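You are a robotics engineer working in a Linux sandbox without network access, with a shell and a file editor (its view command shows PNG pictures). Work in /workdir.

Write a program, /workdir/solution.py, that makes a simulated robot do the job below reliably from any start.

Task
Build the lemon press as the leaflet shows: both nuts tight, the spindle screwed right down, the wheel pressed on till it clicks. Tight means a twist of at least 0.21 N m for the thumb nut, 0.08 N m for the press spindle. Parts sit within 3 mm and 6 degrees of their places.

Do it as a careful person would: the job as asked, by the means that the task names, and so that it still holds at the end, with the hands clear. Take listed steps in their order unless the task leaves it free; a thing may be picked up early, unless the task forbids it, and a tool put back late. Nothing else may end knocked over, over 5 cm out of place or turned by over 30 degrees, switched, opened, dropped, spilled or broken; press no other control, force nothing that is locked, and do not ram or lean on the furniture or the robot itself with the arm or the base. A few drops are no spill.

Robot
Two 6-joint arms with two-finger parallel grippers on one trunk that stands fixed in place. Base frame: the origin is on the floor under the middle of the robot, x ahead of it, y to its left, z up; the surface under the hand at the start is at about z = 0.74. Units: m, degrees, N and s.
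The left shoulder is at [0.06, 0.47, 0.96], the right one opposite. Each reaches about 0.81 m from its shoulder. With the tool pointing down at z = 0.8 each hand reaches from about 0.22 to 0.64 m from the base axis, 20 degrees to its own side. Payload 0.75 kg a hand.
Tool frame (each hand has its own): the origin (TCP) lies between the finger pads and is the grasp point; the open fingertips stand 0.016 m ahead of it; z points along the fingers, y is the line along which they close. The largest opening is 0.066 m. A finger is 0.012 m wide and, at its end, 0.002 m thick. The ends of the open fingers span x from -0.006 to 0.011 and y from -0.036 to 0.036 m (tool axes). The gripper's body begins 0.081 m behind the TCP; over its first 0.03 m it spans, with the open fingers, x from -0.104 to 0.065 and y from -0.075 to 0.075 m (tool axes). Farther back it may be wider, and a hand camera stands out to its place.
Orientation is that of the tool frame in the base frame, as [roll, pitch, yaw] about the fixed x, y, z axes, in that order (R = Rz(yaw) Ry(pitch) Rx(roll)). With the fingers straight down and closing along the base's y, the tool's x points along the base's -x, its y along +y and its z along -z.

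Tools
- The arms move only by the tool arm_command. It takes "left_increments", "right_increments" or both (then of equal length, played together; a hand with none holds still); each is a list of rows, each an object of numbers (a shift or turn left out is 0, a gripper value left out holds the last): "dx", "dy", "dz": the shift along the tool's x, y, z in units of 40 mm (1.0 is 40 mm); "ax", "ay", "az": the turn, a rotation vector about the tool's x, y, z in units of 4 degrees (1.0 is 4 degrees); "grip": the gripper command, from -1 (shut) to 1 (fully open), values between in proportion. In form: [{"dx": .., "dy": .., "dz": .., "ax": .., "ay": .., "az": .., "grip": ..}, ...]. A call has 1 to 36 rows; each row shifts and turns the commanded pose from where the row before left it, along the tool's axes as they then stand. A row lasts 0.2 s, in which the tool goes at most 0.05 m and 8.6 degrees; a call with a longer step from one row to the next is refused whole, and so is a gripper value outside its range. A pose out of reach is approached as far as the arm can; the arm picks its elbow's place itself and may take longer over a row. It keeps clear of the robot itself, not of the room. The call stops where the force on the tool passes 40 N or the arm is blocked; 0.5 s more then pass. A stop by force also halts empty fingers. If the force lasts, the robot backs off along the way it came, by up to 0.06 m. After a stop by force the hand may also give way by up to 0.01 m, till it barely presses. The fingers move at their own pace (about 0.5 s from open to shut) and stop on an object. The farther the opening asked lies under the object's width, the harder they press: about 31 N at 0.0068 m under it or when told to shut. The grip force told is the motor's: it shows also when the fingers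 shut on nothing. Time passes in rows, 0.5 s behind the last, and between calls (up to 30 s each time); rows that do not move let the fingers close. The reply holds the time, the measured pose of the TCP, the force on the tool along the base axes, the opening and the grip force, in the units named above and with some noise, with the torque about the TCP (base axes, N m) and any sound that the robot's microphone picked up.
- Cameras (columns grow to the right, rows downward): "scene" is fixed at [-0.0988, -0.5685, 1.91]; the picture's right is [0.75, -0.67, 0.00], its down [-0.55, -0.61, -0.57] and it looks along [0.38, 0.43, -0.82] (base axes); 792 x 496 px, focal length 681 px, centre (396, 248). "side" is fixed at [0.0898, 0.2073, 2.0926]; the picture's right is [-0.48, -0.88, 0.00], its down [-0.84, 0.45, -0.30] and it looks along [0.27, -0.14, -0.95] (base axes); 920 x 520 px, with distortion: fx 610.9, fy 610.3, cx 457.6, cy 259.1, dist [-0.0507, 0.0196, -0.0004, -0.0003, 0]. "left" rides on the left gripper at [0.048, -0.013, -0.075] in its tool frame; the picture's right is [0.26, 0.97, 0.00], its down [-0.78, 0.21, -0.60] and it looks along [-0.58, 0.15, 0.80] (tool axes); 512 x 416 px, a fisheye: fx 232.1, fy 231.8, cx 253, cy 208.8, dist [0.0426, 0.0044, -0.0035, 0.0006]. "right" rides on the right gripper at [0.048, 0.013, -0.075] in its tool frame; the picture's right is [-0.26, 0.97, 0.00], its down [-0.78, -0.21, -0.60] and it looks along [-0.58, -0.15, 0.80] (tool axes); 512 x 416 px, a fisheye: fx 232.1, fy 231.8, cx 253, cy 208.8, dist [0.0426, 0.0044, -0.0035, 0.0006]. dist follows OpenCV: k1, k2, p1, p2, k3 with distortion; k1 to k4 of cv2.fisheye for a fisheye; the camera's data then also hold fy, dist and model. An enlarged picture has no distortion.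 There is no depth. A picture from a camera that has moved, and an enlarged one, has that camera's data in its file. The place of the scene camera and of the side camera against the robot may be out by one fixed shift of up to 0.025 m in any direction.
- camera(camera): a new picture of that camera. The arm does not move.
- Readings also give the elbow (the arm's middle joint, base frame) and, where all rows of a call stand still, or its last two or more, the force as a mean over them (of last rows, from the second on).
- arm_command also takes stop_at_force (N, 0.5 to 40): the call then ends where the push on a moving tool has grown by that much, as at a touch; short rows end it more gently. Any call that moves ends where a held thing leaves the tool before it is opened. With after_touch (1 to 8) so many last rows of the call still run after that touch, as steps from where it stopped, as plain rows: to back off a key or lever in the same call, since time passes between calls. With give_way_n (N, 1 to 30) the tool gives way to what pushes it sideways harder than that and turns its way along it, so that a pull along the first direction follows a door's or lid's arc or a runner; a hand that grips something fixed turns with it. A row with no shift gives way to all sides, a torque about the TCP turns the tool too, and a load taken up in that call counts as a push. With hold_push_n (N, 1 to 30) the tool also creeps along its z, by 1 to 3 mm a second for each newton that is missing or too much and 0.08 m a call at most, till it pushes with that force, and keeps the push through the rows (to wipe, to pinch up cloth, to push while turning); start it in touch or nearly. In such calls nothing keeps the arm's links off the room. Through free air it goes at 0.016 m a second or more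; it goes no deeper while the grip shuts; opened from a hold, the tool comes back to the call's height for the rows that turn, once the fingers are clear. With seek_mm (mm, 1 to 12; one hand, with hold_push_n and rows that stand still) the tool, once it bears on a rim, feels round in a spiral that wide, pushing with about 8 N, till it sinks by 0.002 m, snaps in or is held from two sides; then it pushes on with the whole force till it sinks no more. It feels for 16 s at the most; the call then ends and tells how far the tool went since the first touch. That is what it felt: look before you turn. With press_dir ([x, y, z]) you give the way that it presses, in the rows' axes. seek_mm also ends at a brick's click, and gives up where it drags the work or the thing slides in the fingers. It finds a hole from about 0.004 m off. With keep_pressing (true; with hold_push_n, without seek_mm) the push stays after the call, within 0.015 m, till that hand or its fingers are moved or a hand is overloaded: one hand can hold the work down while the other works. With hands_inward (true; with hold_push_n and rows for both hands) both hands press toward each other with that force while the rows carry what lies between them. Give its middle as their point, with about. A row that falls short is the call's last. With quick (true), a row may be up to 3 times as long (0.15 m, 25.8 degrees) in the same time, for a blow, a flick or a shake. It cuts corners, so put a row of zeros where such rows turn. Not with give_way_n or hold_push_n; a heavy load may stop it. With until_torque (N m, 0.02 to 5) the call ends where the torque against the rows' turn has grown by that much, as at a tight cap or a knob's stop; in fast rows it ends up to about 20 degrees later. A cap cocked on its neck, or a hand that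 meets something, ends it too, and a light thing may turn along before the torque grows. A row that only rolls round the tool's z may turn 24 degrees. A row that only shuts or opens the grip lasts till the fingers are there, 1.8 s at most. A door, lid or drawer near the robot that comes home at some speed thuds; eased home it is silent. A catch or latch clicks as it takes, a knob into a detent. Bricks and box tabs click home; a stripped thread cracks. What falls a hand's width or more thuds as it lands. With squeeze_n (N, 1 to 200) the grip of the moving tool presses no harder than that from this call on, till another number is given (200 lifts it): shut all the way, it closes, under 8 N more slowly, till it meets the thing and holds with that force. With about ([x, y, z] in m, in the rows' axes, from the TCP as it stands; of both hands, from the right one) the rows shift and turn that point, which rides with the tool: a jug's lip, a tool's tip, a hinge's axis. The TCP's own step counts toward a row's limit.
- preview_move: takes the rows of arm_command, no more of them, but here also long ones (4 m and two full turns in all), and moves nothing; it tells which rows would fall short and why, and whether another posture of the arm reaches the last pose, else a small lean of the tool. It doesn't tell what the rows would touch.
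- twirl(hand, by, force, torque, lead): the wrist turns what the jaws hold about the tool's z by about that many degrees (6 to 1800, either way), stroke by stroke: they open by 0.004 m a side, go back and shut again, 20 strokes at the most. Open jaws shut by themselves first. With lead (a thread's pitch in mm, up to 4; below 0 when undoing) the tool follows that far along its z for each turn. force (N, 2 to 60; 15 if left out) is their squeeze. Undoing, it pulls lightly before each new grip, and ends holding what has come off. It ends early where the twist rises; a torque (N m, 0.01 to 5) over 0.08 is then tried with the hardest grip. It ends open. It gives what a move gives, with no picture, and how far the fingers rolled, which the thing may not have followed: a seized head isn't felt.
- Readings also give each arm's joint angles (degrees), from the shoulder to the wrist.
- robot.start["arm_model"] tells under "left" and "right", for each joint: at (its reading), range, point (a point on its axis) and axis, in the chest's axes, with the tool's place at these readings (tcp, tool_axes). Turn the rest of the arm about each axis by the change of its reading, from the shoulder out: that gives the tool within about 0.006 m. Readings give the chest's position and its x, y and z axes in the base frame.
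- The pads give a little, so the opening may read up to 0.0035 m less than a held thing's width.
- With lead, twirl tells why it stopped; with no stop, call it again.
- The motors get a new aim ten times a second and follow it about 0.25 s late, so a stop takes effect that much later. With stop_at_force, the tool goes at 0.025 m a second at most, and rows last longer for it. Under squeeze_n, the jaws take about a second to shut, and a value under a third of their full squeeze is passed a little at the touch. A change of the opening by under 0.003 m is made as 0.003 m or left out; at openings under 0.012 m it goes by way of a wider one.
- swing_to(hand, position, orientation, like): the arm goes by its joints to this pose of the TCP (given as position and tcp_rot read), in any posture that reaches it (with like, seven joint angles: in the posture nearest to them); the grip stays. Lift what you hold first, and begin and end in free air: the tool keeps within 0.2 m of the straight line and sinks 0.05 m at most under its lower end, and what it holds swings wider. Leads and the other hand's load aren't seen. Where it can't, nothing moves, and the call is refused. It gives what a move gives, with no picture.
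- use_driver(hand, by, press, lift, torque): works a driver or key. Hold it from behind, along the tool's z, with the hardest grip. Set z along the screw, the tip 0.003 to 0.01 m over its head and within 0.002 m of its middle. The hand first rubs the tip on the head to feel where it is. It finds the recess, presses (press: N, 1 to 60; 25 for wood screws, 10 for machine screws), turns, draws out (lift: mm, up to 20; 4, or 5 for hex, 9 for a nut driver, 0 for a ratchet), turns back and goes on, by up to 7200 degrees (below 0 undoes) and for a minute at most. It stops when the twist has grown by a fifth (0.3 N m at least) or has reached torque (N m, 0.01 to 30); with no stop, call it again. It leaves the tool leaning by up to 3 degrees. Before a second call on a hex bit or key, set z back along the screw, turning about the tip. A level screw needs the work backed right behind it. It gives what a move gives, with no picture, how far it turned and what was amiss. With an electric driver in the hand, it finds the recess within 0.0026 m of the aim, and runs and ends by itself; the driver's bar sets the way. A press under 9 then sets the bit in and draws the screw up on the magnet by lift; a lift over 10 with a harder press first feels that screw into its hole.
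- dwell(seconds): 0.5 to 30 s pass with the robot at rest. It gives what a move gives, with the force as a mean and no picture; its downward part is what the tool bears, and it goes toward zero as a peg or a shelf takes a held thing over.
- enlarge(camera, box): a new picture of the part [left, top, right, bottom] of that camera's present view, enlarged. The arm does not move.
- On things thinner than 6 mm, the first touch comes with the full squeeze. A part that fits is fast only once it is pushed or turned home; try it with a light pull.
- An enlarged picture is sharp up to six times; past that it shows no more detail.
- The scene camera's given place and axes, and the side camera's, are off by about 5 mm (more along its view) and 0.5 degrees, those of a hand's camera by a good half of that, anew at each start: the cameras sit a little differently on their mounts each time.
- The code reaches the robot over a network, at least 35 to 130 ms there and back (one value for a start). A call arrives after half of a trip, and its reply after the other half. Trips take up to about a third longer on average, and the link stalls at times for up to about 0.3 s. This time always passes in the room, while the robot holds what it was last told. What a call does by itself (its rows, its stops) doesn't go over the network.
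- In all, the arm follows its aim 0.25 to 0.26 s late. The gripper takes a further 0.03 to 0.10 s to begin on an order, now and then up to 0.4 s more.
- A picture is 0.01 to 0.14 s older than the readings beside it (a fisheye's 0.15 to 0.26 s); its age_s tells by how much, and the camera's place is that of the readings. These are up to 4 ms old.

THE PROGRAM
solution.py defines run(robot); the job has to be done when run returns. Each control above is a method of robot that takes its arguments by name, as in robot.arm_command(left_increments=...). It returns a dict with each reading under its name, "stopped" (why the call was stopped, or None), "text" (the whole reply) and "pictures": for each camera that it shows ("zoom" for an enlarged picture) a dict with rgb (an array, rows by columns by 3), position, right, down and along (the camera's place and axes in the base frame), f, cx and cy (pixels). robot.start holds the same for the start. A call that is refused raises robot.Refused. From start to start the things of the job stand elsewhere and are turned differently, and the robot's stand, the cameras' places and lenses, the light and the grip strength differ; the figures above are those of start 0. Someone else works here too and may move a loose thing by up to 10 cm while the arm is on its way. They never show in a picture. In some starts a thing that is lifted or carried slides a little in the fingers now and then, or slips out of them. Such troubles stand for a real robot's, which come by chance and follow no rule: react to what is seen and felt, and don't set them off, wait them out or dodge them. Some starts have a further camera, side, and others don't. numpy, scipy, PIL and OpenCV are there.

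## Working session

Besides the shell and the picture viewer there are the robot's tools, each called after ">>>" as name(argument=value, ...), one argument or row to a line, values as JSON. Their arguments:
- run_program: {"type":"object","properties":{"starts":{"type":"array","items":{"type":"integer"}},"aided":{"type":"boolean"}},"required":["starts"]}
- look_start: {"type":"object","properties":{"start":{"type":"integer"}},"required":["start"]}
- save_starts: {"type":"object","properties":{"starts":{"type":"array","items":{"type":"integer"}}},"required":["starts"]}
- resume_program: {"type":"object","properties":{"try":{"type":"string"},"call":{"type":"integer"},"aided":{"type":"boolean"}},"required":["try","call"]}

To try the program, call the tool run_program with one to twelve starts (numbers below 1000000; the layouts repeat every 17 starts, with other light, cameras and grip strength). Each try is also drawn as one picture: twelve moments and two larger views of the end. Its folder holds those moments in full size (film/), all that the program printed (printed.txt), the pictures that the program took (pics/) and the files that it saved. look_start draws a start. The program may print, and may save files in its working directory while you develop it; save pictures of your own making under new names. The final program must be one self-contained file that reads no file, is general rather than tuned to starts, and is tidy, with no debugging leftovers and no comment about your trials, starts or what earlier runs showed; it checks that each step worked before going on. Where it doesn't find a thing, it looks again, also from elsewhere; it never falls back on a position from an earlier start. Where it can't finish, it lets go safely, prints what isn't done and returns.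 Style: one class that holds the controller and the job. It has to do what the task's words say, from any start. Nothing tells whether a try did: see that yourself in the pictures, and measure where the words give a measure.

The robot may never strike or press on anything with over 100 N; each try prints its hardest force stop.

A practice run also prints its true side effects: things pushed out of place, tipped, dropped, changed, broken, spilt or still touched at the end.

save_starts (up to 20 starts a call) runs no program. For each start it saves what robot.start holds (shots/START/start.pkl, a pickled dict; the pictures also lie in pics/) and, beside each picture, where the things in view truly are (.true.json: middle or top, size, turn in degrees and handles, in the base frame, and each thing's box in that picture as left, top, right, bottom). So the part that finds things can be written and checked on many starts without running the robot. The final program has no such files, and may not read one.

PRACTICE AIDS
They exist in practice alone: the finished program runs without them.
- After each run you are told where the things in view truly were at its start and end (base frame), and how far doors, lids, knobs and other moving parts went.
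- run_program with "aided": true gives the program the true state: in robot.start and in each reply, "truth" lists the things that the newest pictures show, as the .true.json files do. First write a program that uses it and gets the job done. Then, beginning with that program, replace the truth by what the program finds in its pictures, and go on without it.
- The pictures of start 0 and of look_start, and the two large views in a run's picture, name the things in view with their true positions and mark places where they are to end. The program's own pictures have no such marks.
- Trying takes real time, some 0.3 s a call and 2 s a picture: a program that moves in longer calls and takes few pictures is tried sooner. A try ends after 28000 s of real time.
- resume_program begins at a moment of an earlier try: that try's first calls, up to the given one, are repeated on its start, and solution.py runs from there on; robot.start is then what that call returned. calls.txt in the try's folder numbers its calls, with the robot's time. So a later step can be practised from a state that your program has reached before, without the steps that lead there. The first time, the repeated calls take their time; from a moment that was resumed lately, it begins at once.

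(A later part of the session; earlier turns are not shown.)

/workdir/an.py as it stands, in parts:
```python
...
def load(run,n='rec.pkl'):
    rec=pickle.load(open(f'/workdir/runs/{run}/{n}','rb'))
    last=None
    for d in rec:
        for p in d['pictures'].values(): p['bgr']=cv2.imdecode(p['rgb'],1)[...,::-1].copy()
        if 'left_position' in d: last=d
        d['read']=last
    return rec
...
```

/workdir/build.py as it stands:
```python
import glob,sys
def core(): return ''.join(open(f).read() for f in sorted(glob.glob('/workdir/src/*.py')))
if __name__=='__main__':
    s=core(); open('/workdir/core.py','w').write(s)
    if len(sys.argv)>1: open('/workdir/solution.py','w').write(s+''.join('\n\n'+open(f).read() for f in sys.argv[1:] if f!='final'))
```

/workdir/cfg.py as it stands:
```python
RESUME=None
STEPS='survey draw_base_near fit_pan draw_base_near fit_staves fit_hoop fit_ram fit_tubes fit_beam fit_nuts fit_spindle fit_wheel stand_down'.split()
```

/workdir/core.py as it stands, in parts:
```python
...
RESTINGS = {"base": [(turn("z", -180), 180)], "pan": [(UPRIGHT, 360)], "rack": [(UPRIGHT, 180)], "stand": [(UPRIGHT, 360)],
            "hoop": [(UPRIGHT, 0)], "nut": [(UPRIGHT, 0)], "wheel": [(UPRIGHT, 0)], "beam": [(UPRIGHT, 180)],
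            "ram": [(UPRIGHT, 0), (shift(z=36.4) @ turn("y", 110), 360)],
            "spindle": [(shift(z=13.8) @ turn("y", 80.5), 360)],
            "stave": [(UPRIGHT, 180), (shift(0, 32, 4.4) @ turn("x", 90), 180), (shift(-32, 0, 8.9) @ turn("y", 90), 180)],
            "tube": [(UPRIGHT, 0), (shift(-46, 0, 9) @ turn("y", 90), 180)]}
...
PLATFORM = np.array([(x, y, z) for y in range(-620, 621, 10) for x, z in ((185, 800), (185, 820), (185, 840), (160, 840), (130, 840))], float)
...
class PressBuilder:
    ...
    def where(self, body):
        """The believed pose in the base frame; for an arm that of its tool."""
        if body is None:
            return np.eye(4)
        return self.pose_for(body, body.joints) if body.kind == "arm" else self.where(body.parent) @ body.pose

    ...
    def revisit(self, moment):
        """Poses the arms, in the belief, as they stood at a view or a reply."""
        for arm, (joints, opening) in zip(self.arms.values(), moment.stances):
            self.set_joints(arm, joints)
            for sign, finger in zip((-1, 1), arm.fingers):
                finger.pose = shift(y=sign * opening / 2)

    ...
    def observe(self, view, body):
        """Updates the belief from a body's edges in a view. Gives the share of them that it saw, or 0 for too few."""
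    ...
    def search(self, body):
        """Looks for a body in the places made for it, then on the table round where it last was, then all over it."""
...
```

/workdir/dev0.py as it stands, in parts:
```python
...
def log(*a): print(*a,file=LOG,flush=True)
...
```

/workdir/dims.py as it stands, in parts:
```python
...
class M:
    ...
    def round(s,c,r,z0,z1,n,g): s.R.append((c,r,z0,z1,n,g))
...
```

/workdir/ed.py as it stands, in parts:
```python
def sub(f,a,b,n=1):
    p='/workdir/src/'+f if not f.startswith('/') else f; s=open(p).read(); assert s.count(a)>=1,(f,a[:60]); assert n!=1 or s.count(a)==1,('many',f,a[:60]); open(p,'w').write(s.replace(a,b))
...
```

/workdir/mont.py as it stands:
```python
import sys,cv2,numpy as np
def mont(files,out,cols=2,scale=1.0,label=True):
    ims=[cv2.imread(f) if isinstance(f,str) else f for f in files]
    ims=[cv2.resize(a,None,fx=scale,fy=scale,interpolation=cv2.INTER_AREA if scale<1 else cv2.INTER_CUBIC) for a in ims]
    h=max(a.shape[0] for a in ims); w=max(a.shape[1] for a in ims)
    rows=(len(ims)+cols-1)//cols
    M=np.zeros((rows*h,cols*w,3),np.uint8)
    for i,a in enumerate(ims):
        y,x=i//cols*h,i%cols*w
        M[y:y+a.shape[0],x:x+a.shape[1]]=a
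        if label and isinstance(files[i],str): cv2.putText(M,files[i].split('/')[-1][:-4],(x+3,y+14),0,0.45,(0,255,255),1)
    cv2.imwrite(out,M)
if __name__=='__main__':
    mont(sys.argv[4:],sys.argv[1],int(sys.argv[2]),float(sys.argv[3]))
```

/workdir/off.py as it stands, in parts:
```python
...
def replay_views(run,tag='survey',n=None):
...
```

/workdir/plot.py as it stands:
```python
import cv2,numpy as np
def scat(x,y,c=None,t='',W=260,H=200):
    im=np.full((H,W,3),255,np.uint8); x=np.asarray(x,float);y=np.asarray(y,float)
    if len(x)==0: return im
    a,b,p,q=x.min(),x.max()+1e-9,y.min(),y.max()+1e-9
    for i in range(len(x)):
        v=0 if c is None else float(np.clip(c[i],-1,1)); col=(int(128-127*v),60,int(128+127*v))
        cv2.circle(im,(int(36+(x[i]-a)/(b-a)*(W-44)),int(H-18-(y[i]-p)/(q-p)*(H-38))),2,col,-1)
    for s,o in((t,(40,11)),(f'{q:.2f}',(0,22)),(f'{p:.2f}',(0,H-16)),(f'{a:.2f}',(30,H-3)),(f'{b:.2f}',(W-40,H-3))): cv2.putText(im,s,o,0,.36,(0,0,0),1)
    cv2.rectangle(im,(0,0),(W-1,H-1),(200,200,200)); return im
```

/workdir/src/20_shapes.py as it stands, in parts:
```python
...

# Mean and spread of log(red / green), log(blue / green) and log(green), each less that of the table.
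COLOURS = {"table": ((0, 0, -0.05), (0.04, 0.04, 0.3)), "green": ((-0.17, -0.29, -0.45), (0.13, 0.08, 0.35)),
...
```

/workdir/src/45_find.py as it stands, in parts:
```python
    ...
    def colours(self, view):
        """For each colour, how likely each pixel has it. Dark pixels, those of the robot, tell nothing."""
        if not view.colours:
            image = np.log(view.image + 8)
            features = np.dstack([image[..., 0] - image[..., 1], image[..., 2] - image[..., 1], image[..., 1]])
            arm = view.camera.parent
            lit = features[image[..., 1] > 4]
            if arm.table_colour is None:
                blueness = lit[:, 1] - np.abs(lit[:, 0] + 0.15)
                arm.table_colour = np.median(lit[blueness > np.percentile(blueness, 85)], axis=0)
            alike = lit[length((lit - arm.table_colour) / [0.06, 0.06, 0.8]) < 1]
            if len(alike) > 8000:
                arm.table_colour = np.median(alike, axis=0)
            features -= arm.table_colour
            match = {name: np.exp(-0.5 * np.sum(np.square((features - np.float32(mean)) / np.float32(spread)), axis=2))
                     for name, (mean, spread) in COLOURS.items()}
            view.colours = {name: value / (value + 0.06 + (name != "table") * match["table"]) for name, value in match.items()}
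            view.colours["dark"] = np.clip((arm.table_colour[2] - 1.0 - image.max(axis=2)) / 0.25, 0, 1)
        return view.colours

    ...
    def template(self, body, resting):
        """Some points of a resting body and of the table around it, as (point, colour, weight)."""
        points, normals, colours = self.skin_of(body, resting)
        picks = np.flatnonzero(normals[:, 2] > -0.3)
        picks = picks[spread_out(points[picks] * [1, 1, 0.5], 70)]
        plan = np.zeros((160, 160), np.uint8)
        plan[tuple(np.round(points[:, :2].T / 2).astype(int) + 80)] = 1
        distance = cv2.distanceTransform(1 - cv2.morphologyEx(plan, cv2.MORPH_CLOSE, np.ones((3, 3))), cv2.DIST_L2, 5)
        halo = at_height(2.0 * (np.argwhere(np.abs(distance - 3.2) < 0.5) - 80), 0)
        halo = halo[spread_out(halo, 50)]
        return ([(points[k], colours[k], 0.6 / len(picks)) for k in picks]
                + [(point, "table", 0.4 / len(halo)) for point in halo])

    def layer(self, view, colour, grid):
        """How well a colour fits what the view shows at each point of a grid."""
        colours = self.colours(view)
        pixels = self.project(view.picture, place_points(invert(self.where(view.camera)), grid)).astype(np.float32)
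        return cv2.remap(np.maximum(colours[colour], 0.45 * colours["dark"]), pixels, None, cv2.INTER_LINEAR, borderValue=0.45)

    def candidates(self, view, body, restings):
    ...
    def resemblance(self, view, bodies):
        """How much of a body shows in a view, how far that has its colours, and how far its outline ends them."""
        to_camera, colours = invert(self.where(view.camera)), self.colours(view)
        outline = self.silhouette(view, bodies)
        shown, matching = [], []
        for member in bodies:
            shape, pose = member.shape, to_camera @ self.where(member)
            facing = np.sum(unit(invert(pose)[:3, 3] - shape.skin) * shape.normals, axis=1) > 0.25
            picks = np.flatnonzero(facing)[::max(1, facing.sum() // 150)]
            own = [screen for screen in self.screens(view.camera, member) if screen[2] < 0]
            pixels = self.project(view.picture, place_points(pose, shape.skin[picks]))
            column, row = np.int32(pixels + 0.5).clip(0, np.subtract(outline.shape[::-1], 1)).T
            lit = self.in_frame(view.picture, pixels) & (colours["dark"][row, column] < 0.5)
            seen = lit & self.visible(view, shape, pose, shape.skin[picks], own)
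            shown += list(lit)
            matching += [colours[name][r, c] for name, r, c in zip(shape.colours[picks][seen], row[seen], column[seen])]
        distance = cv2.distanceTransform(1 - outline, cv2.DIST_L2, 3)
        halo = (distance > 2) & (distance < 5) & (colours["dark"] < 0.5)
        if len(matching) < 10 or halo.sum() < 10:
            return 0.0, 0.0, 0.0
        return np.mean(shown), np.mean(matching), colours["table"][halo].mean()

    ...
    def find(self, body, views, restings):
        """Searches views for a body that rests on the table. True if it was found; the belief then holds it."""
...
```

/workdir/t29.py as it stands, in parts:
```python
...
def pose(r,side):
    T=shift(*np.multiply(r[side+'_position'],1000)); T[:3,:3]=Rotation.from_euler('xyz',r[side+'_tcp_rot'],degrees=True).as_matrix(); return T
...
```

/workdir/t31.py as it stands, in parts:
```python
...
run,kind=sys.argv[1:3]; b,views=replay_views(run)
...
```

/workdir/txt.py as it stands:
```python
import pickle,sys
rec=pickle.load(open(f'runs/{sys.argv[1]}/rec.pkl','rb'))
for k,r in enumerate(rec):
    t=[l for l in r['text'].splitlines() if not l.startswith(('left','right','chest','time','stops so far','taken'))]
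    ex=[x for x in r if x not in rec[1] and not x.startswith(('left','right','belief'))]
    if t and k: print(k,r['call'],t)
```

```bash
cd /workdir && python3 txt.py 017_start6 | tail -22 | cut -c1-170; python3 aims.py 017_start6 left 963-973; for s in 4 8; do echo "-- $s"; sed -n '/start_thread L . \[ *0\. *0\. *140/,/fit_wheel/p' runs/017_start$s/log.txt | grep  "lower\|take_thread\|stroke\|line_up" | cut -c1-100; done
```

```text
630 arm_command ['heard: thud', 'stopped in row 14 (right hand): the held thing left the tool; the commanded pose is now the measured one']
757 arm_command ['stopped in row 9 (left hand): the torque grew by the amount asked; the commanded pose is now the measured one']
787 arm_command ['stopped in row 3 (left hand): the torque grew by the amount asked; the commanded pose is now the measured one']
889 arm_command ['stopped in row 11 (right hand): the torque grew by the amount asked; the commanded pose is now the measured one']
924 arm_command ['stopped in row 6 (right hand): the held thing left the tool; the commanded pose is now the measured one']
965 t1355.8 n3 daim [ 0.   -2.08 -0.   -0.    0.    0.4 ] dq [-0.02 -0.67  1.62 -0.01 -1.09  0.38] lead [ 0.16 -2.36 -1.52 -0.06  0.69  0.08] F [  7.  -11.1   1.2]
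966 t1357.1 n3 daim [-0.   -0.46  0.    0.3   0.   -0.42] dq [ 0.04 -0.2  -0.87 -0.04  0.79 -0.07] lead [ 0.11 -2.62 -0.65  0.29 -0.1  -0.27] F [-2.7  2.8 -0.3]
967 t1358.6 n4 daim [ 0.07  3.12  1.06 -0.35 -0.87  0.03] dq [ 0.16  0.49  0.97 -0.09 -1.02 -0.24] lead [ 0.03  0.01 -0.56  0.03  0.06  0.  ] F [-5.2  8.1  1.7]
968 t1360.4 n6 daim [-0.26 -3.14  4.66  0.   -3.74  0.48] dq [ 0.04 -2.15  4.2   0.11 -3.35  0.46] lead [-0.27 -0.98 -0.1  -0.09 -0.34  0.02] F [ 2.7 -7.5  9.1]
969 t1361.4 n1 daim [-0.13  1.68 -0.12 -0.09 -0.11 -0.17] dq [-0.01  0.04 -0.01  0.16 -0.42 -0.29] lead [-0.4   0.66 -0.21 -0.33 -0.03  0.13] F [-6.2  6.1  8.4]
970 t1364.6 n13 daim [   0.    0.    0.   -0.    0. -290.] dq [  -0.29    2.01   -0.62   -0.19    0.61 -289.22] lead [-0.11 -1.35  0.4  -0.14 -0.64 -0.64] F [-7.6 11.4  0.2]
972 t1365.7 n1 daim [0. 0. 0. 0. 0. 0.] dq [ 0.    0.07 -0.14 -0.01  0.07 -0.3 ] lead [-0.11 -1.43  0.55 -0.13 -0.7  -0.34] F [-3.5  4.1 -0.2]
973 t1367.1 n1 daim [0. 0. 0. 0. 0. 0.] dq [-0.   -0.05  0.09 -0.   -0.05 -0.  ] lead [-0.11 -1.38  0.45 -0.13 -0.66 -0.34] F [-0.1 -0.6  0.1]

-- 4
 [796 t1187]> line_up L . [  0.    0.  140.8  -8.4   0.    0. ] (0,0)
 [803] lower L -> 0.23 miss [-0.6 -0.8  0.2] n1 
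 [805] lower L -> 2.28 miss [-0.2 -0.4  2.3] n2 
 [814] take_thread L spindle -> None z 150.0 tcp [-0.3 -0.5 17.5] 
 [815] stroke L -> 0.05 wound 289 
 [823] take_thread L spindle -> None z 148.4 tcp [-1.8 -0.2 15.9] 
 [824] stroke L -> 0.02 wound 288 
 [832] take_thread L spindle -> None z 147.4 tcp [-1.7 -0.8 17.8] 
 [833] stroke L -> 0.04 wound 289 
 [841] take_thread L spindle -> None z 145.7 tcp [-0.4 -0.6 16.1] 
 [842] stroke L -> 0.01 wound 289 
 [850] take_thread L spindle -> None z 144.5 tcp [ 2.2 -0.4 19.9] 
 [851] stroke L -> 0 wound 290 
 [858] take_thread L spindle -> None z 143.2 tcp [-0.2 -0.6 17.8] 
 [859] stroke L -> 0.02 wound 289 
 [867] take_thread L spindle -> None z 141.9 tcp [ 1.7 -0.6 18.2] 
 [868] stroke L -> 0.13 wound 150 
 [877] take_thread L spindle -> None z 141.2 tcp [-1.7 -0.1 13.3] 
 [878] stroke L -> 0.10 wound 1 
 [879] stroke L -> 0.06 wound 3 
 [880] stroke L -> 0.11 wound 5 
 [881] stroke L -> 0.14 wound 7 
 [882] stroke L -> 0.15 wound 9 
 [883] stroke L -> 0.17 wound 10 
 [884] stroke L -> 0.12 wound 13 
 [885] stroke L -> 0.16 wound 15 
 [886] stroke L -> 0.16 wound 17 
 [887] stroke L -> 0.16 wound 19 
 [888] stroke L -> 0.16 wound 21 
 [889] stroke L -> 0.12 wound 23 
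 [890] stroke L -> 0.11 wound 25 
-- 8
 [819 t1250]> line_up L . [  0.    0.  140.8 -31.4   0.    0. ] (0,0)
 [826] lower L -> 1.36 miss [0.1 0.5 1.4] n1 
 [827] lower L -> 1.53 miss [-0.3  1.   1.5] n1 
 [838] take_thread L spindle -> None z 149.1 tcp [-1.2  0.2 13.7] 
 [839] stroke L -> 0.01 wound 290 
 [844] take_thread L spindle -> None z 148.7 tcp [-0.3  0.1 17.6] 
 [845] stroke L -> 0.04 wound 289 
 [851] take_thread L spindle -> None z 147.1 tcp [-0.3  0.1 16.2] 
 [852] stroke L -> 0.05 wound 290 
 [857] take_thread L spindle -> None z 145.4 tcp [-0.5 -0.1 18.3] 
 [858] stroke L -> 0.00 wound 290 
 [864] take_thread L spindle -> None z 144.3 tcp [ 0.   0.  18.3] 
 [865] stroke L -> 0.03 wound 290 
 [870] take_thread L spindle -> None z 143.1 tcp [-0.2  0.1 18.2] 
 [871] stroke L -> 0.04 wound 289 
 [877] take_thread L spindle -> None z 141.5 tcp [ 0.   0.1 16.5] 
 [878] stroke L -> 0.13 wound 146 
 [887] take_thread L spindle -> None z 140.7 tcp [-0.  -0.1 14.1] 
 [888] stroke L -> 0.09 wound 2 
 [889] stroke L -> 0.10 wound 4 
 [890] stroke L -> 0.07 wound 6 
 [891] stroke L -> 0.09 wound 8 
 [892] stroke L -> 0.14 wound 10 
 [893] stroke L -> 0.13 wound 12 
 [894] stroke L -> 0.11 wound 14 
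 [895] stroke L -> 0.12 wound 16 
 [896] stroke L -> 0.16 wound 18 
 [897] stroke L -> 0.14 wound 19 
 [898] stroke L -> 0.19 wound 21 
 [899] stroke L -> 0.12 wound 23 
 [900] stroke L -> 0.15 wound 26 
```

```bash
cd /workdir && python3 show.py 017_start6 963 971 975 984 1088-1096 -c 90,40,430,380 -s 1.2 -n 3
```

```text
(no output)
```

View /workdir/v/a.png

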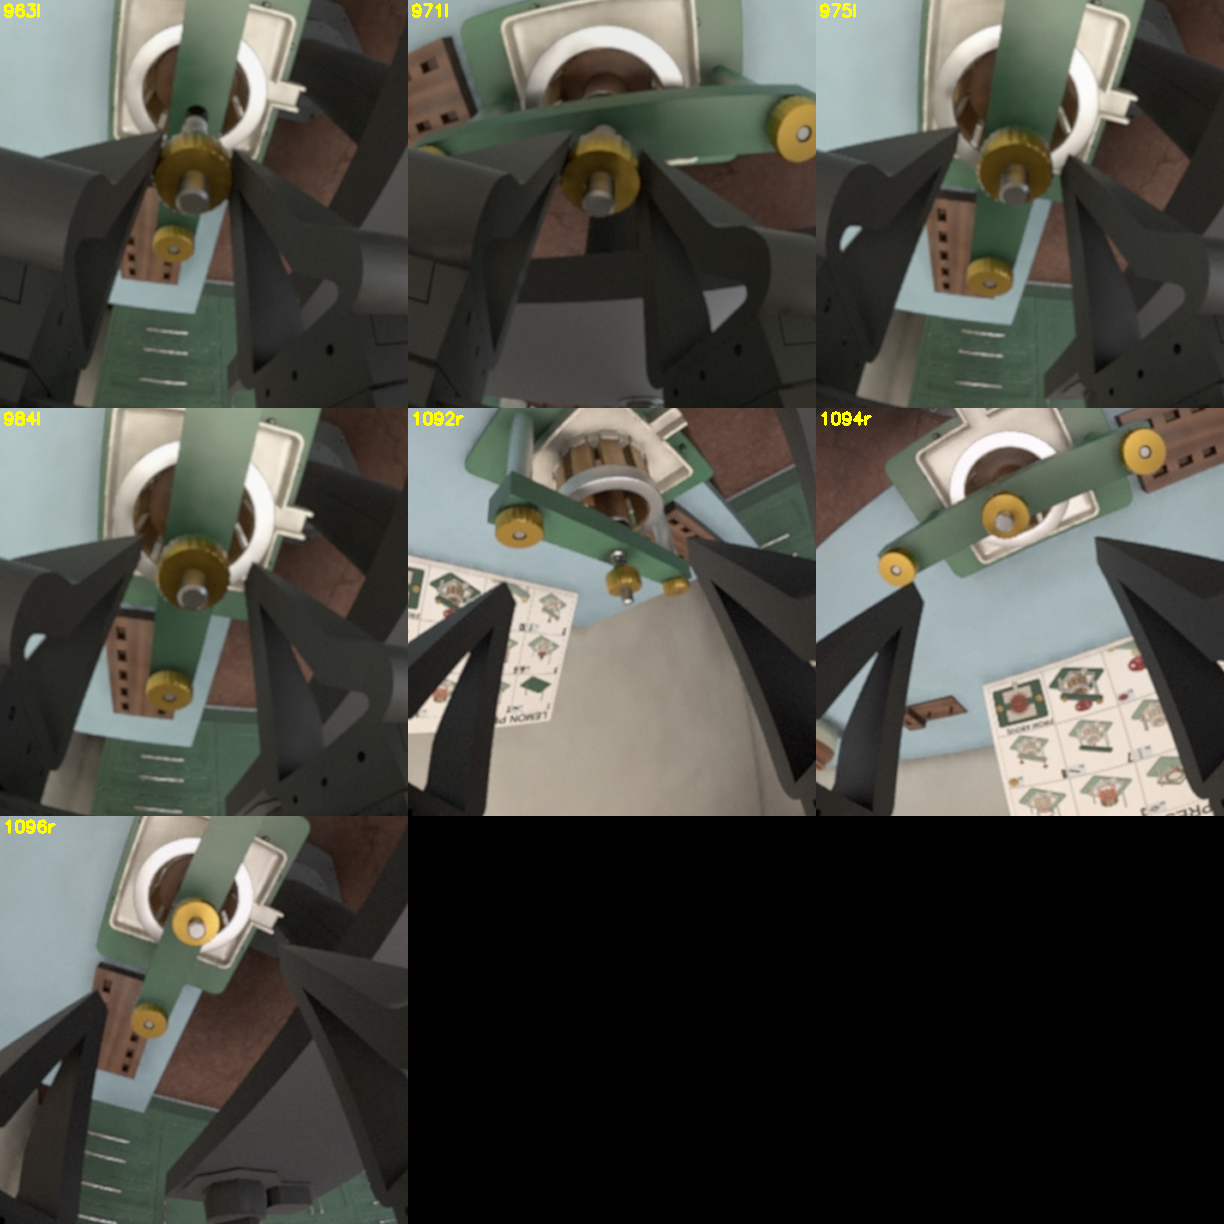

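```bash
cd /workdir
cat t27.py t31.py off.py | head -90; python3 - <<'E'
import pickle,glob,numpy as np
from core import *
np.set_printoptions(precision=0,suppress=True,linewidth=200)
print(sorted(glob.glob('lay/*')))
E
cat mock.py
```

```text
# offline survey on recorded views
from off import *
import sys
for run in sys.argv[1:]:
    b,views=replay_views(run); t0=time.time(); out=[]
    first=views[:8] if not run.startswith('010') else views
    for view in first[::2]:
        b.revisit(view)
        for f in view.camera.parent.fingers: b.observe(view,f)
    for body in [x for x in b.bodies if x.kind in RESTINGS and x.parent is None]:
        ok=b.find(body,first,RESTINGS[body.kind][:1]); out.append(f'{body.kind[:4]}({body.pose[0,3]:.0f},{body.pose[1,3]:.0f},{yaw_of(body.pose):.0f})' if ok else body.kind.upper()+'!')
    print(run,len(first),f'{time.time()-t0:.0f}s',' '.join(out),flush=True)
# why is a body not found: t31.py run kind
from off import *
import sys
np.set_printoptions(precision=2,suppress=True,linewidth=200)
run,kind=sys.argv[1:3]; b,views=replay_views(run)
for view in views[::2]:
    b.revisit(view)
    for f in view.camera.parent.fingers: b.observe(view,f)
L=[x for x in b.bodies if x.kind in RESTINGS and x.parent is None]
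for body in L:
    if body.kind==kind and (kind!='nut' or body is b.nuts[1]): break
    b.find(body,views,RESTINGS[body.kind][:1])
C=sorted((g for v in views for g in b.candidates(v,body,RESTINGS[kind][:1])),key=lambda g:-g[0])
for s,p,v in C[:10]: print(round(float(s),2),p[:2,3].round(),round(yaw_of(p)),[v is w for w in views].index(True))
ob,rs,ev=b.observe,b.resemblance,b.evidence; tr=[]
b.observe=lambda *a:(tr.append(round(float(r:=ob(*a)),2)),r)[1]; b.resemblance=lambda *a:(tr.append(np.round(r:=rs(*a),2)),r)[1]
def e(v,x):
    tr.clear(); r=ev(v,x)
    if r: print([v is w for w in views].index(True),b.where(x)[:2,3].round(),round(float(r),2),*tr[1:])
    return r
b.evidence=e; print(b.find(body,views,RESTINGS[kind][:1]))
mont([v.picture['rgb'][...,::-1] for v in views],'v/a.png',4,0.8)
# offline helpers on top of core
import subprocess; subprocess.run(['python3','/workdir/build.py'])
from core import *
import core,an,time,pickle
from mont import mont
from plot import scat
def rgbpic(p): return dict(p,rgb=p['bgr'][...,::-1])
def tpose(t,dz=0): return on_table(t['centre'][0]*1e3,t['centre'][1]*1e3,t['yaw'])@shift(z=dz)
def from_truth(b,truth,sd=2):
    th={}
    for t in truth: th.setdefault(t['name'],[]).append(t)
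    S=FLAT*[sd,sd,1,1,1,sd/2]; W={}
    def add(k,T,parent=None,s=S): W.setdefault(k,[]).append(b.add_body(k,parent,T,s)); return W[k][-1]
    add('base',tpose(th['press base'][0])); add('pan',tpose(th['juice pan'][0])@shift(y=13))
    for n,k in(('hoop','hoop'),('press ram','ram')):
        if n in th: add(k,tpose(th[n][0]))
    if len(th.get('stave',[]))==10:
        c=np.mean([t['centre'] for t in th['stave']],0)*1e3; r=add('rack',on_table(c[0],c[1],th['stave'][0]['yaw']))
        for s in RACK_SLOTS: add('stave',s,r,[.4,.4,.1,.2,.2,1])
    if len(th.get('spacer tube',[]))==2:
        c=np.mean([t['centre'] for t in th['spacer tube']],0)*1e3; r=add('stand',on_table(c[0],c[1],th['spacer tube'][0]['yaw']))
        for s in STAND_SLOTS: add('tube',s,r,[.4,.4,.1,.2,.2,1])
    return W
def draw(b,view,bodies=None,scale=2,col=(255,0,255),im=None):
    if im is None:
        im=cv2.resize(view.picture['rgb'][...,::-1],None,fx=scale,fy=scale,interpolation=cv2.INTER_CUBIC); im=np.clip(255*(im/255.)**.75,0,255).astype(np.uint8)
    for o in bodies or b.bodies:
        if o.shape is None or o.kind=='palm': continue
        T=invert(b.where(view.camera))@b.where(o); P,t=b.edges(view,o.shape,T,b.screens(view.camera,o))
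        for u in (b.project(view.picture,place_points(T,P))+.5)*scale-.5: cv2.circle(im,(int(u[0]*16),int(u[1]*16)),12,col,-1,cv2.LINE_AA,4)
    return im
def fake(rec):
    st=dict(rec[0]); st['pictures']={k:rgbpic(p) for k,p in st['pictures'].items()}; return PressBuilder(Record(start=st))
def replay_views(run,tag='survey',n=None):
    rec=pickle.load(open(f'/workdir/runs/{run}/rec.pkl','rb')); st=dict(rec[0]); dec=lambda p:dict(p,rgb=cv2.imdecode(p['rgb'],1))
    st['pictures']={k:dec(p) for k,p in st['pictures'].items()}; b=PressBuilder(Record(start=st)); views=[]
    for d in rec[1:]:
        if d['tag']!=tag: continue
        if 'left_position' in d: b.note(d)
        for c,p in d['pictures'].items():
            if c in BOTH: views.append(b.make_view(dec(p),b.arms[c].camera))
    return b,views[:n]
['lay/0.pkl', 'lay/1.pkl', 'lay/2.pkl', 'lay/3.pkl', 'lay/4.pkl', 'lay/5.pkl', 'lay/6.pkl', 'lay/7.pkl', 'lay/8.pkl']
# kinematic mock: vision bypassed, layouts from a pickled belief
from off import *
import sys,traceback
class Mock(PressBuilder):
    def play(s,moves,opening=None,**o):
        n=0
        for arm,aims in moves:
            aims=list(aims); n=max(n,sum(len(s.rows_to(arm,a)) for a in aims)); arm.joints=aims[-1]
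            if opening is not None: arm.opening=opening if opening>0 else s.width-1
        s.t+=.2*n+.6; s.latest=Record(stances=[(a.joints,a.opening) for a in s.arms.values()]); s.revisit(s.latest)
    def leads(s,arm,j): return np.zeros((2,6))
    def renew_aim(s,arm): pass
    def look(s,arm): s.looks+=1
    def confirm(s,*a): return True
    def close_in(s,arm,body,grasp): s.width=grasp.width; super().close_in(arm,body,grasp)
    def pick(s,arm,body,grasp):
        s.note_.append(f'{body.kind}{arm.side[0].upper()}{angle_between((s.where(body)@grasp.pose)[:3,2],-UP):.0f}'); super().pick(arm,body,grasp)
    def line_up(s,arm,goal,seat,*a):
        super().line_up(arm,goal,seat,*a); s.note_[-1]+=f'>{angle_between(s.where(arm)[:3,2],-UP):.0f}'+('t' if goal.parent is None else '')
    def start_thread(s,arm,goal,seat): s.put_in(arm,goal,seat)
    def screw_home(s,*a): pass
    def press_on(s,arm,goal,seat): goal.loose=False; s.put_in(arm,goal,seat)
    def shows(s,*a): return True
    def persist(s,action,*a): return action(*a)
def mock(path,steps):
    b=Mock.__new__(Mock); b.__dict__.update(pickle.load(open(path,'rb'))); b.t=0; b.looks=0; b.note_=[]
    for a in b.arms.values(): a.aim=a.joints
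    for x in b.bodies: x.__dict__.setdefault("places",[])
    t0=time.time()
    try:
        for n in steps:
            getattr(b,n)()
            if n=='draw_base_near': T=b.where(b.base); b.note_.append(f'BASE({T[0,3]:.0f},{T[1,3]:.0f},{yaw_of(T):.0f};front {b.front:.0f})')
    except PressBuilder.Trouble as e: b.note_.append('TROUBLE '+str(e)); b.tb=traceback.format_exc()
    return b,f"t{b.t:.0f} looks{b.looks} cpu{time.time()-t0:.0f} "+' '.join(b.note_).replace('staveL0>0 ','s')
if __name__=='__main__':
    exec(open('cfg.py').read())
    for p in sys.argv[1:]: print(p.split('/')[-1],mock(p,STEPS[1:])[1],flush=True)
```

```bash
cd /workdir && cat > t34.py <<'E'
from off import *
import glob
np.set_printoptions(precision=0,suppress=True,linewidth=220)
P={}
for f in sorted(glob.glob('lay/*.pkl'))+glob.glob('runs/017_start10/after_survey*'):
    d=pickle.load(open(f,'rb')); o=[]
    for b in d['bodies']:
        if b.kind in RESTINGS and b.parent is None: P.setdefault(b.kind,[]).append(b.pose[:2,3]); o.append(f'{b.kind[:3]}({b.pose[0,3]:.0f},{b.pose[1,3]:.0f})')
    c=d['clutter'][len(PLATFORM):]; hi=c[c[:,2]>900]
    print(f[-8:],' '.join(o),'front',round(d['front']),'left',round(d['left_edge']),'tall x>',hi[:,0].min().round() if len(hi) else '', hi[:,1].min().round(),hi[:,1].max().round())
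for k,v in P.items(): print(k,np.min(v,0),np.max(v,0))
E
python3 t34.py; python3 t31.py 017_start12 spindle | tail -14
```

```text
ay/0.pkl bas(467,-5) rac(405,286) pan(359,-219) sta(642,-314) bea(549,-246) whe(372,-389) hoo(536,231) ram(585,354) nut(341,23) nut(330,-48) spi(509,-442) front 278 left 440 tall x> 404.0 -760.0 256.0
ay/1.pkl bas(473,124) rac(322,367) pan(340,-126) sta(600,-158) bea(507,-204) whe(394,-307) hoo(488,375) ram(636,466) nut(314,63) nut(304,237) spi(690,-179) front 246 left 544 tall x> 308.0 -760.0 544.0
ay/2.pkl bas(478,65) rac(331,325) pan(399,-156) sta(602,-189) bea(523,-196) whe(424,-326) hoo(490,326) ram(639,417) nut(297,8) nut(348,83) spi(621,-346) front 238 left 488 tall x> 308.0 -760.0 488.0
ay/3.pkl bas(454,63) rac(335,347) pan(408,-215) sta(656,-224) bea(622,-385) whe(370,-389) hoo(488,253) ram(479,415) nut(308,40) nut(280,147) spi(538,-158) front 230 left 488 tall x> 308.0 -760.0 480.0
ay/4.pkl bas(474,132) rac(406,395) pan(460,-108) sta(654,-186) bea(519,-374) whe(430,-262) hoo(562,316) ram(579,441) nut(348,-69) nut(345,106) spi(532,-268) front 286 left 536 tall x> 348.0 -760.0 336.0
ay/5.pkl bas(452,54) rac(385,313) pan(383,-185) sta(677,-193) bea(529,-393) whe(342,-363) hoo(511,258) ram(573,451) nut(289,105) nut(300,-28) spi(506,-204) front 246 left 496 tall x> 332.0 -760.0 496.0
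ay/6.pkl bas(516,-33) rac(379,199) pan(438,-253) sta(664,-347) bea(563,-288) whe(409,-511) hoo(535,188) ram(634,334) nut(381,-23) nut(383,55) spi(515,-519) front 286 left 400 tall x> 420.0 -760.0 192.0
ay/7.pkl bas(501,-1) rac(407,270) pan(361,-246) sta(705,-241) bea(533,-258) whe(389,-446) hoo(553,231) ram(629,353) nut(331,29) nut(332,-31) spi(617,-450) front 286 left 440 tall x> 412.0 -760.0 264.0
ay/8.pkl bas(460,168) rac(334,418) pan(331,-55) sta(601,-95) bea(492,-120) whe(471,-303) hoo(492,391) ram(577,515) nut(302,90) nut(309,170) spi(606,-273) front 230 left 592 tall x> 308.0 -760.0 592.0
y_20.pkl bas(462,-25) rac(325,244) pan(357,-284) sta(588,-279) bea(505,-316) whe(320,-465) hoo(496,177) ram(671,282) nut(322,-69) nut(296,-153) spi(677,-473) front 230 left 392 tall x> 364.0 -760.0 392.0
base [452. -33.] [516. 168.]
rack [322. 199.] [407. 418.]
pan [ 331. -284.] [460. -55.]
stand [ 588. -347.] [705. -95.]
beam [ 492. -393.] [ 622. -120.]
wheel [ 320. -511.] [ 471. -262.]
hoop [488. 177.] [562. 391.]
ram [479. 282.] [671. 515.]
nut [ 280. -153.] [383. 237.]
spindle [ 506. -519.] [ 690. -158.]
9 [500. 404.] -0.36 0.0 [1.   0.06 0.94]
11 [500. 404.] -0.28 0.0 [1.   0.06 0.94]
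12 [500. 404.] -0.22 0.0 [1.   0.06 0.94]
0 [661. 400.] -0.22 0.0 [1.   0.06 0.94]
1 [661. 400.] -0.27 0.0 [1.   0.06 0.94]
8 [661. 400.] -0.12 0.0 [0.71 0.06 0.9 ]
9 [661. 400.] -0.28 0.0 [1.   0.06 0.94]
10 [661. 400.] -0.23 0.0 [1.   0.06 0.94]
0 [631. 329.] -0.24 0.0 [1.   0.06 0.92]
2 [631. 329.] -0.25 0.0 [1.   0.09 0.65]
9 [631. 329.] -0.31 0.0 [1.   0.06 0.94]
10 [631. 329.] -0.25 0.0 [1.   0.06 0.89]
11 [631. 329.] -0.23 0.0 [1.   0.06 0.89]
False
```

View /workdir/v/a.png

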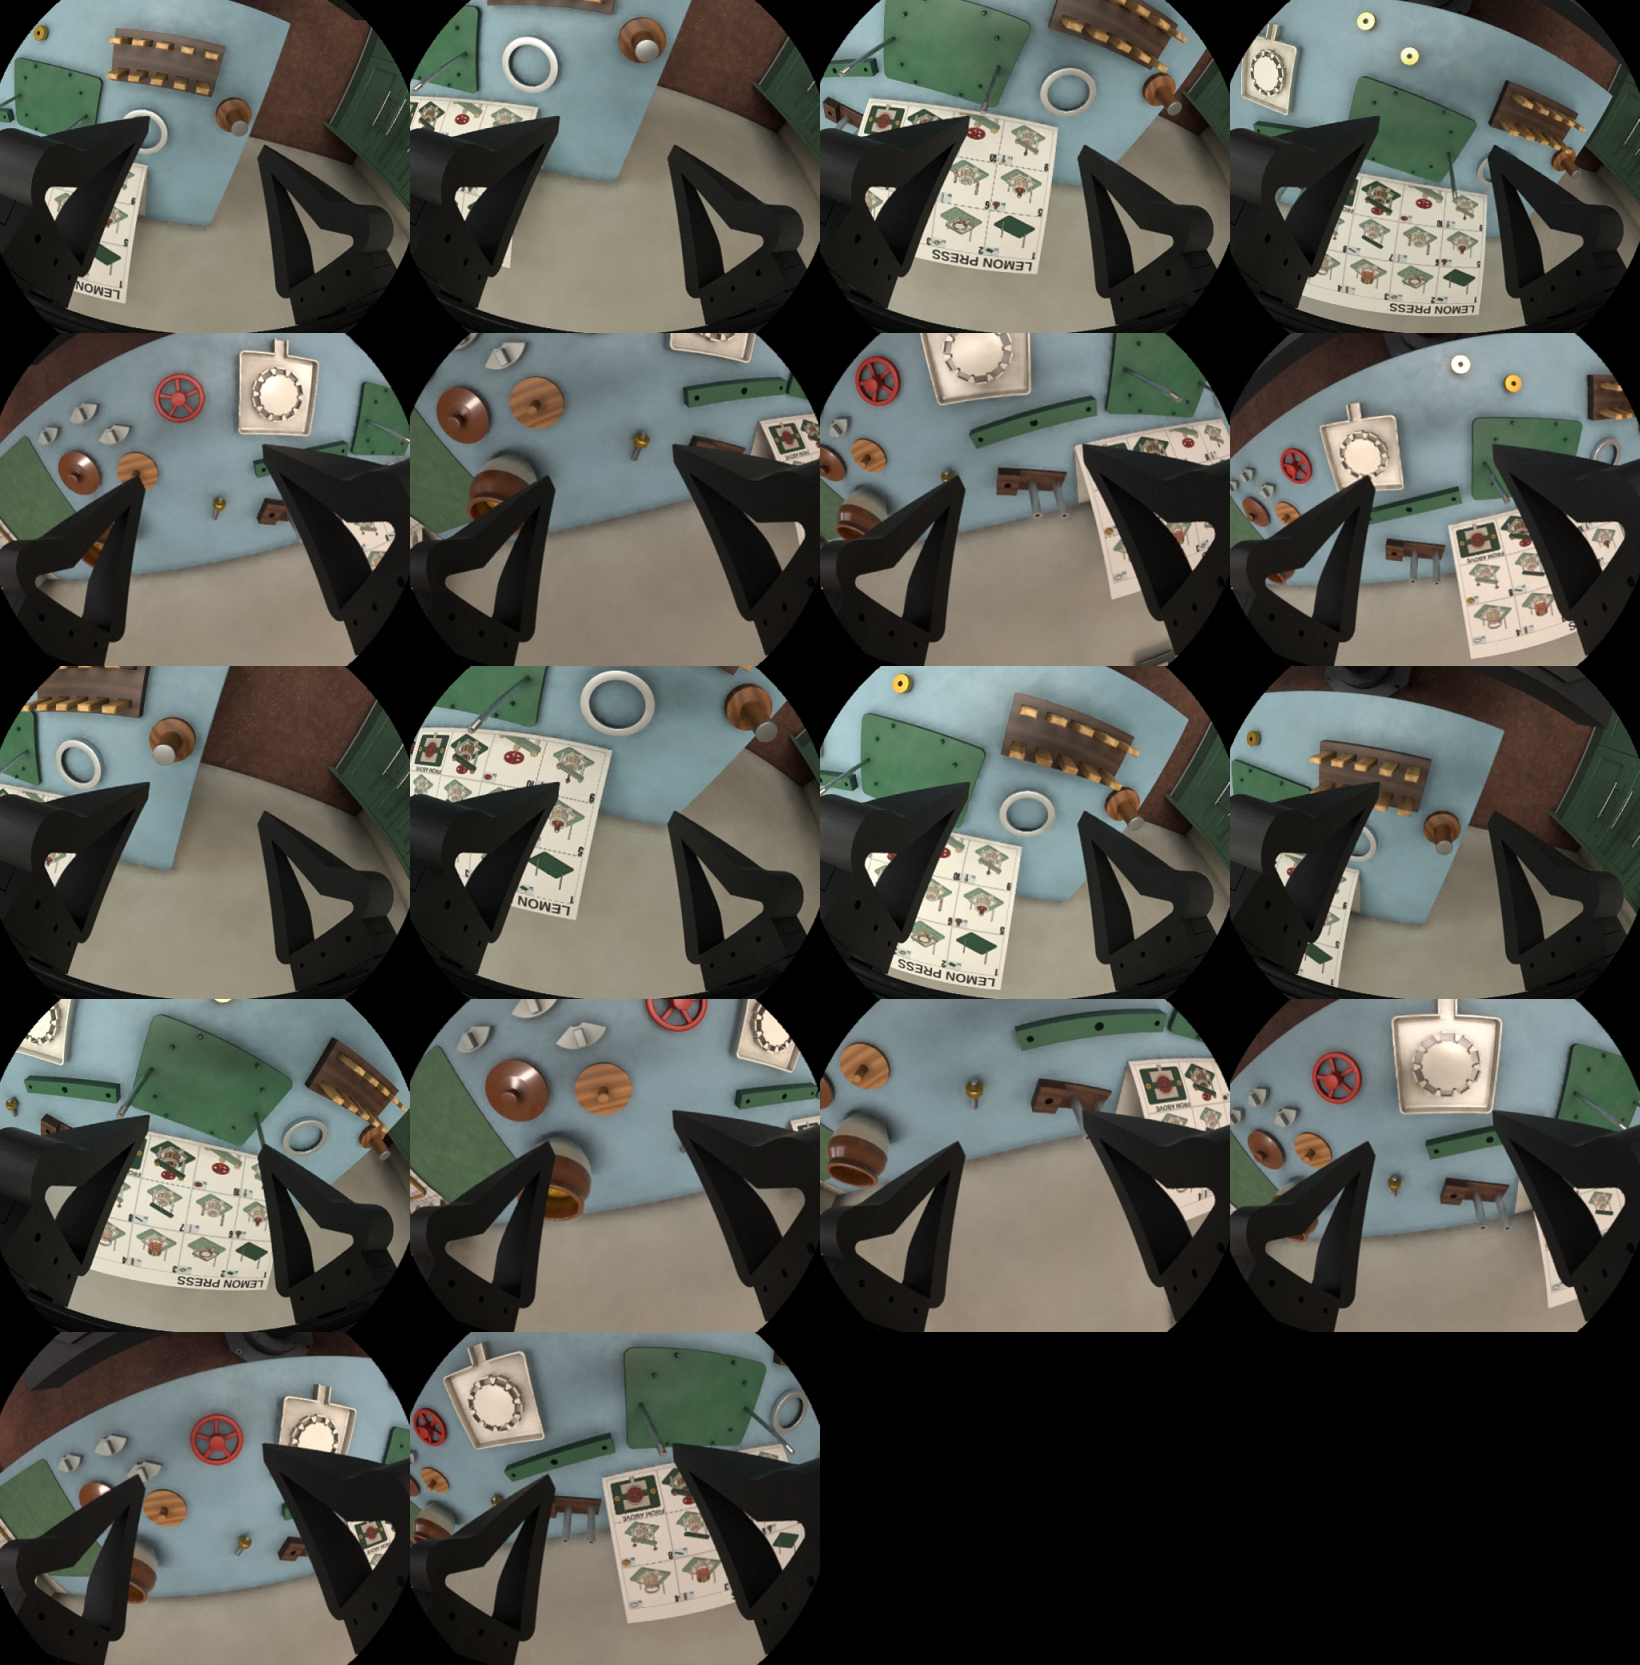

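```bash
cd /workdir && cat ed.py && python3 - <<'E'
from ed import *
s=open('src/20_shapes.py').read()
i=s.index('# Mean and spread of log')
s=s[:i]+'''# The looks of each material: mean and spread of log(red / green), log(blue / green) and log(green), less the table's.
COLOURS = {"table": [((0, 0, -0.05), (0.04, 0.04, 0.3))],
           "green": [((-0.17, -0.29, -0.45), (0.13, 0.08, 0.35))],
           "brown": [((0.42, -0.2, -0.85), (0.12, 0.09, 0.35))],
           "wood": [((0.46, -0.42, -0.55), (0.14, 0.11, 0.5))],
           "cream": [((0.2, -0.14, 0.25), (0.07, 0.08, 0.25))],
           "steel": [((0.13, -0.08, -0.35), (0.09, 0.075, 0.55)), ((0.06, -0.04, -0.85), (0.07, 0.06, 0.25))],
           "brass": [((0.33, -0.8, -0.4), (0.13, 0.27, 0.7)), ((0.19, -0.3, 0.45), (0.07, 0.22, 0.2)),
                     ((0.22, -0.4, -0.7), (0.09, 0.15, 0.4))],
           "red": [((1.0, -0.17, -0.85), (0.28, 0.18, 0.45))]}
'''
open('src/20_shapes.py','w').write(s)
f='src/45_find.py'
sub(f,'''            match = {name: np.exp(-0.5 * np.sum(np.square((features - np.float32(mean)) / np.float32(spread)), axis=2))
                     for name, (mean, spread) in COLOURS.items()}
''','''            match = {name: sum(np.exp(-0.5 * np.sum(np.square((features - mean) / spread), axis=2))
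                               for mean, spread in np.float32(looks)) for name, looks in COLOURS.items()}
''')
sub(f,'''        return ([(points[k], colours[k], 0.6 / len(picks)) for k in picks]
''','''        weights = np.where(colours[picks] == "steel", 0.4, 1.0)
        return (list(zip(points[picks], colours[picks], 0.6 * weights / weights.sum()))
''')
sub(f,'''        return cv2.remap(np.maximum(colours[colour], 0.45 * colours["dark"]), pixels, None, cv2.INTER_LINEAR, borderValue=0.45)
''','''        unseen = 0.45 if colour == "table" else 0.25
        return cv2.remap(np.maximum(colours[colour], unseen * colours["dark"]), pixels, None, cv2.INTER_LINEAR, borderValue=unseen)
''')
sub(f,'''            matching += [colours[name][r, c] for name, r, c in zip(shape.colours[picks][seen], row[seen], column[seen])]
''','''            matching += [(colours[name][r, c], 0.4 if name == "steel" else 1.0)
                         for name, r, c in zip(shape.colours[picks][seen], row[seen], column[seen])]
''')
sub(f,'''        return np.mean(shown), np.mean(matching), colours["table"][halo].mean()''','''        fits, weights = np.transpose(matching)
        return np.mean(shown), np.average(fits, weights=weights), colours["table"][halo].mean()''')
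E
cat > t27.py <<'E'
# offline survey on recorded views
from off import *
import sys
for run in sys.argv[1:]:
    b,views=replay_views(run); t0=time.time(); out=[]
    for view in views[::2]:
        b.revisit(view)
        for f in view.camera.parent.fingers: b.observe(view,f)
    ev=b.evidence; S=[]
    def e(v,x):
        r=ev(v,x)
        if v is cur[0] or not S: pass
        S[-1]+=r; return r
    put=b.put; cur=[None]
    def p(body,parent,*a,**k):
        if parent is not None and parent.kind=='camera': S.append(0)
        return put(body,parent,*a,**k)
    b.evidence=e; b.put=p
    for body in [x for x in b.bodies if x.kind in RESTINGS and x.parent is None]:
        S.clear(); ok=b.find(body,views,RESTINGS[body.kind][:1]); sc='/'.join(f'{x:.1f}' for x in sorted(S)[::-1][:2])
        out.append((f'{body.kind[:3]}({body.pose[0,3]:.0f},{body.pose[1,3]:.0f})' if ok else body.kind.upper()+'!')+sc)
    print(run[-6:],len(views),f'{time.time()-t0:.0f}s',' '.join(out),flush=True)
E
python3 build.py; export OMP_NUM_THREADS=1; (python3 t27.py 017_start{5,7,12,1,3,4} > v/o1.txt 2>&1 & python3 t27.py 017_start{14,15,16,6,8,10} > v/o2.txt 2>&1; wait); cat v/o1.txt v/o2.txt
```

```text
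def sub(f,a,b,n=1):
    p='/workdir/src/'+f if not f.startswith('/') else f; s=open(p).read(); assert s.count(a)>=1,(f,a[:60]); assert n!=1 or s.count(a)==1,('many',f,a[:60]); open(p,'w').write(s.replace(a,b))
def method(f,name,text):
    """replace a whole method (incl. decorator) by text"""
    import re
    p='/workdir/src/'+f; s=open(p).read()
    m=re.search(r'(    @staticmethod\n)?    def '+name+r'\(.*?(?=\n    (?:@|def |# ---)|\Z)',s,re.S); assert m,name
    open(p,'w').write(s[:m.start()]+(text.strip('\n')+'\n' if text else '')+s[m.end()+(0 if text else 1):])
Traceback (most recent call last):
  File "/workdir/t27.py", line 20, in <module>
    S.clear(); ok=b.find(body,views,RESTINGS[body.kind][:1]); sc='/'.join(f'{x:.1f}' for x in sorted(S)[::-1][:2])
                  ~~~~~~^^^^^^^^^^^^^^^^^^^^^^^^^^^^^^^^^^^^
  File "/workdir/core.py", line 987, in find
    for guess in sorted((guess for view in views for guess in self.candidates(view, body, restings)), key=lambda guess: -guess[0]):
                 ~~~~~~^^^^^^^^^^^^^^^^^^^^^^^^^^^^^^^^^^^^^^^^^^^^^^^^^^^^^^^^^^^^^^^^^^^^^^^^^^^^^^^^^^^^^^^^^^^^^^^^^^^^^^^^^^^
  File "/workdir/core.py", line 987, in <genexpr>
    for guess in sorted((guess for view in views for guess in self.candidates(view, body, restings)), key=lambda guess: -guess[0]):
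                                                              ~~~~~~~~~~~~~~~^^^^^^^^^^^^^^^^^^^^^^
  File "/workdir/core.py", line 903, in candidates
    table = cv2.morphologyEx(np.uint8(self.layer(view, "table", grid) > 0.6), cv2.MORPH_OPEN, np.ones((5, 5)))
                                      ~~~~~~~~~~^^^^^^^^^^^^^^^^^^^^^
  File "/workdir/core.py", line 890, in layer
    colours = self.colours(view)
  File "/workdir/core.py", line 858, in colours
    for name, (mean, spread) in COLOURS.items()}
              ^^^^^^^^^^^^^^
ValueError: not enough values to unpack (expected 2, got 1)
Traceback (most recent call last):
  File "/workdir/t27.py", line 20, in <module>
    S.clear(); ok=b.find(body,views,RESTINGS[body.kind][:1]); sc='/'.join(f'{x:.1f}' for x in sorted(S)[::-1][:2])
                  ~~~~~~^^^^^^^^^^^^^^^^^^^^^^^^^^^^^^^^^^^^
  File "/workdir/core.py", line 987, in find
    for guess in sorted((guess for view in views for guess in self.candidates(view, body, restings)), key=lambda guess: -guess[0]):
                 ~~~~~~^^^^^^^^^^^^^^^^^^^^^^^^^^^^^^^^^^^^^^^^^^^^^^^^^^^^^^^^^^^^^^^^^^^^^^^^^^^^^^^^^^^^^^^^^^^^^^^^^^^^^^^^^^^
  File "/workdir/core.py", line 987, in <genexpr>
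    for guess in sorted((guess for view in views for guess in self.candidates(view, body, restings)), key=lambda guess: -guess[0]):
                                                              ~~~~~~~~~~~~~~~^^^^^^^^^^^^^^^^^^^^^^
  File "/workdir/core.py", line 903, in candidates
    table = cv2.morphologyEx(np.uint8(self.layer(view, "table", grid) > 0.6), cv2.MORPH_OPEN, np.ones((5, 5)))
                                      ~~~~~~~~~~^^^^^^^^^^^^^^^^^^^^^
  File "/workdir/core.py", line 890, in layer
    colours = self.colours(view)
  File "/workdir/core.py", line 858, in colours
    for name, (mean, spread) in COLOURS.items()}
              ^^^^^^^^^^^^^^
ValueError: not enough values to unpack (expected 2, got 1)Traceback (most recent call last):
  File "<stdin>", line 17, in <module>
  File "/workdir/ed.py", line 2, in sub
    p='/workdir/src/'+f if not f.startswith('/') else f; s=open(p).read(); assert s.count(a)>=1,(f,a[:60]); assert n!=1 or s.count(a)==1,('many',f,a[:60]); open(p,'w').write(s.replace(a,b))
                                                           ~~~~^^^
FileNotFoundError: [Errno 2] No such file or directory: '/workdir/src/src/45_find.py'
```

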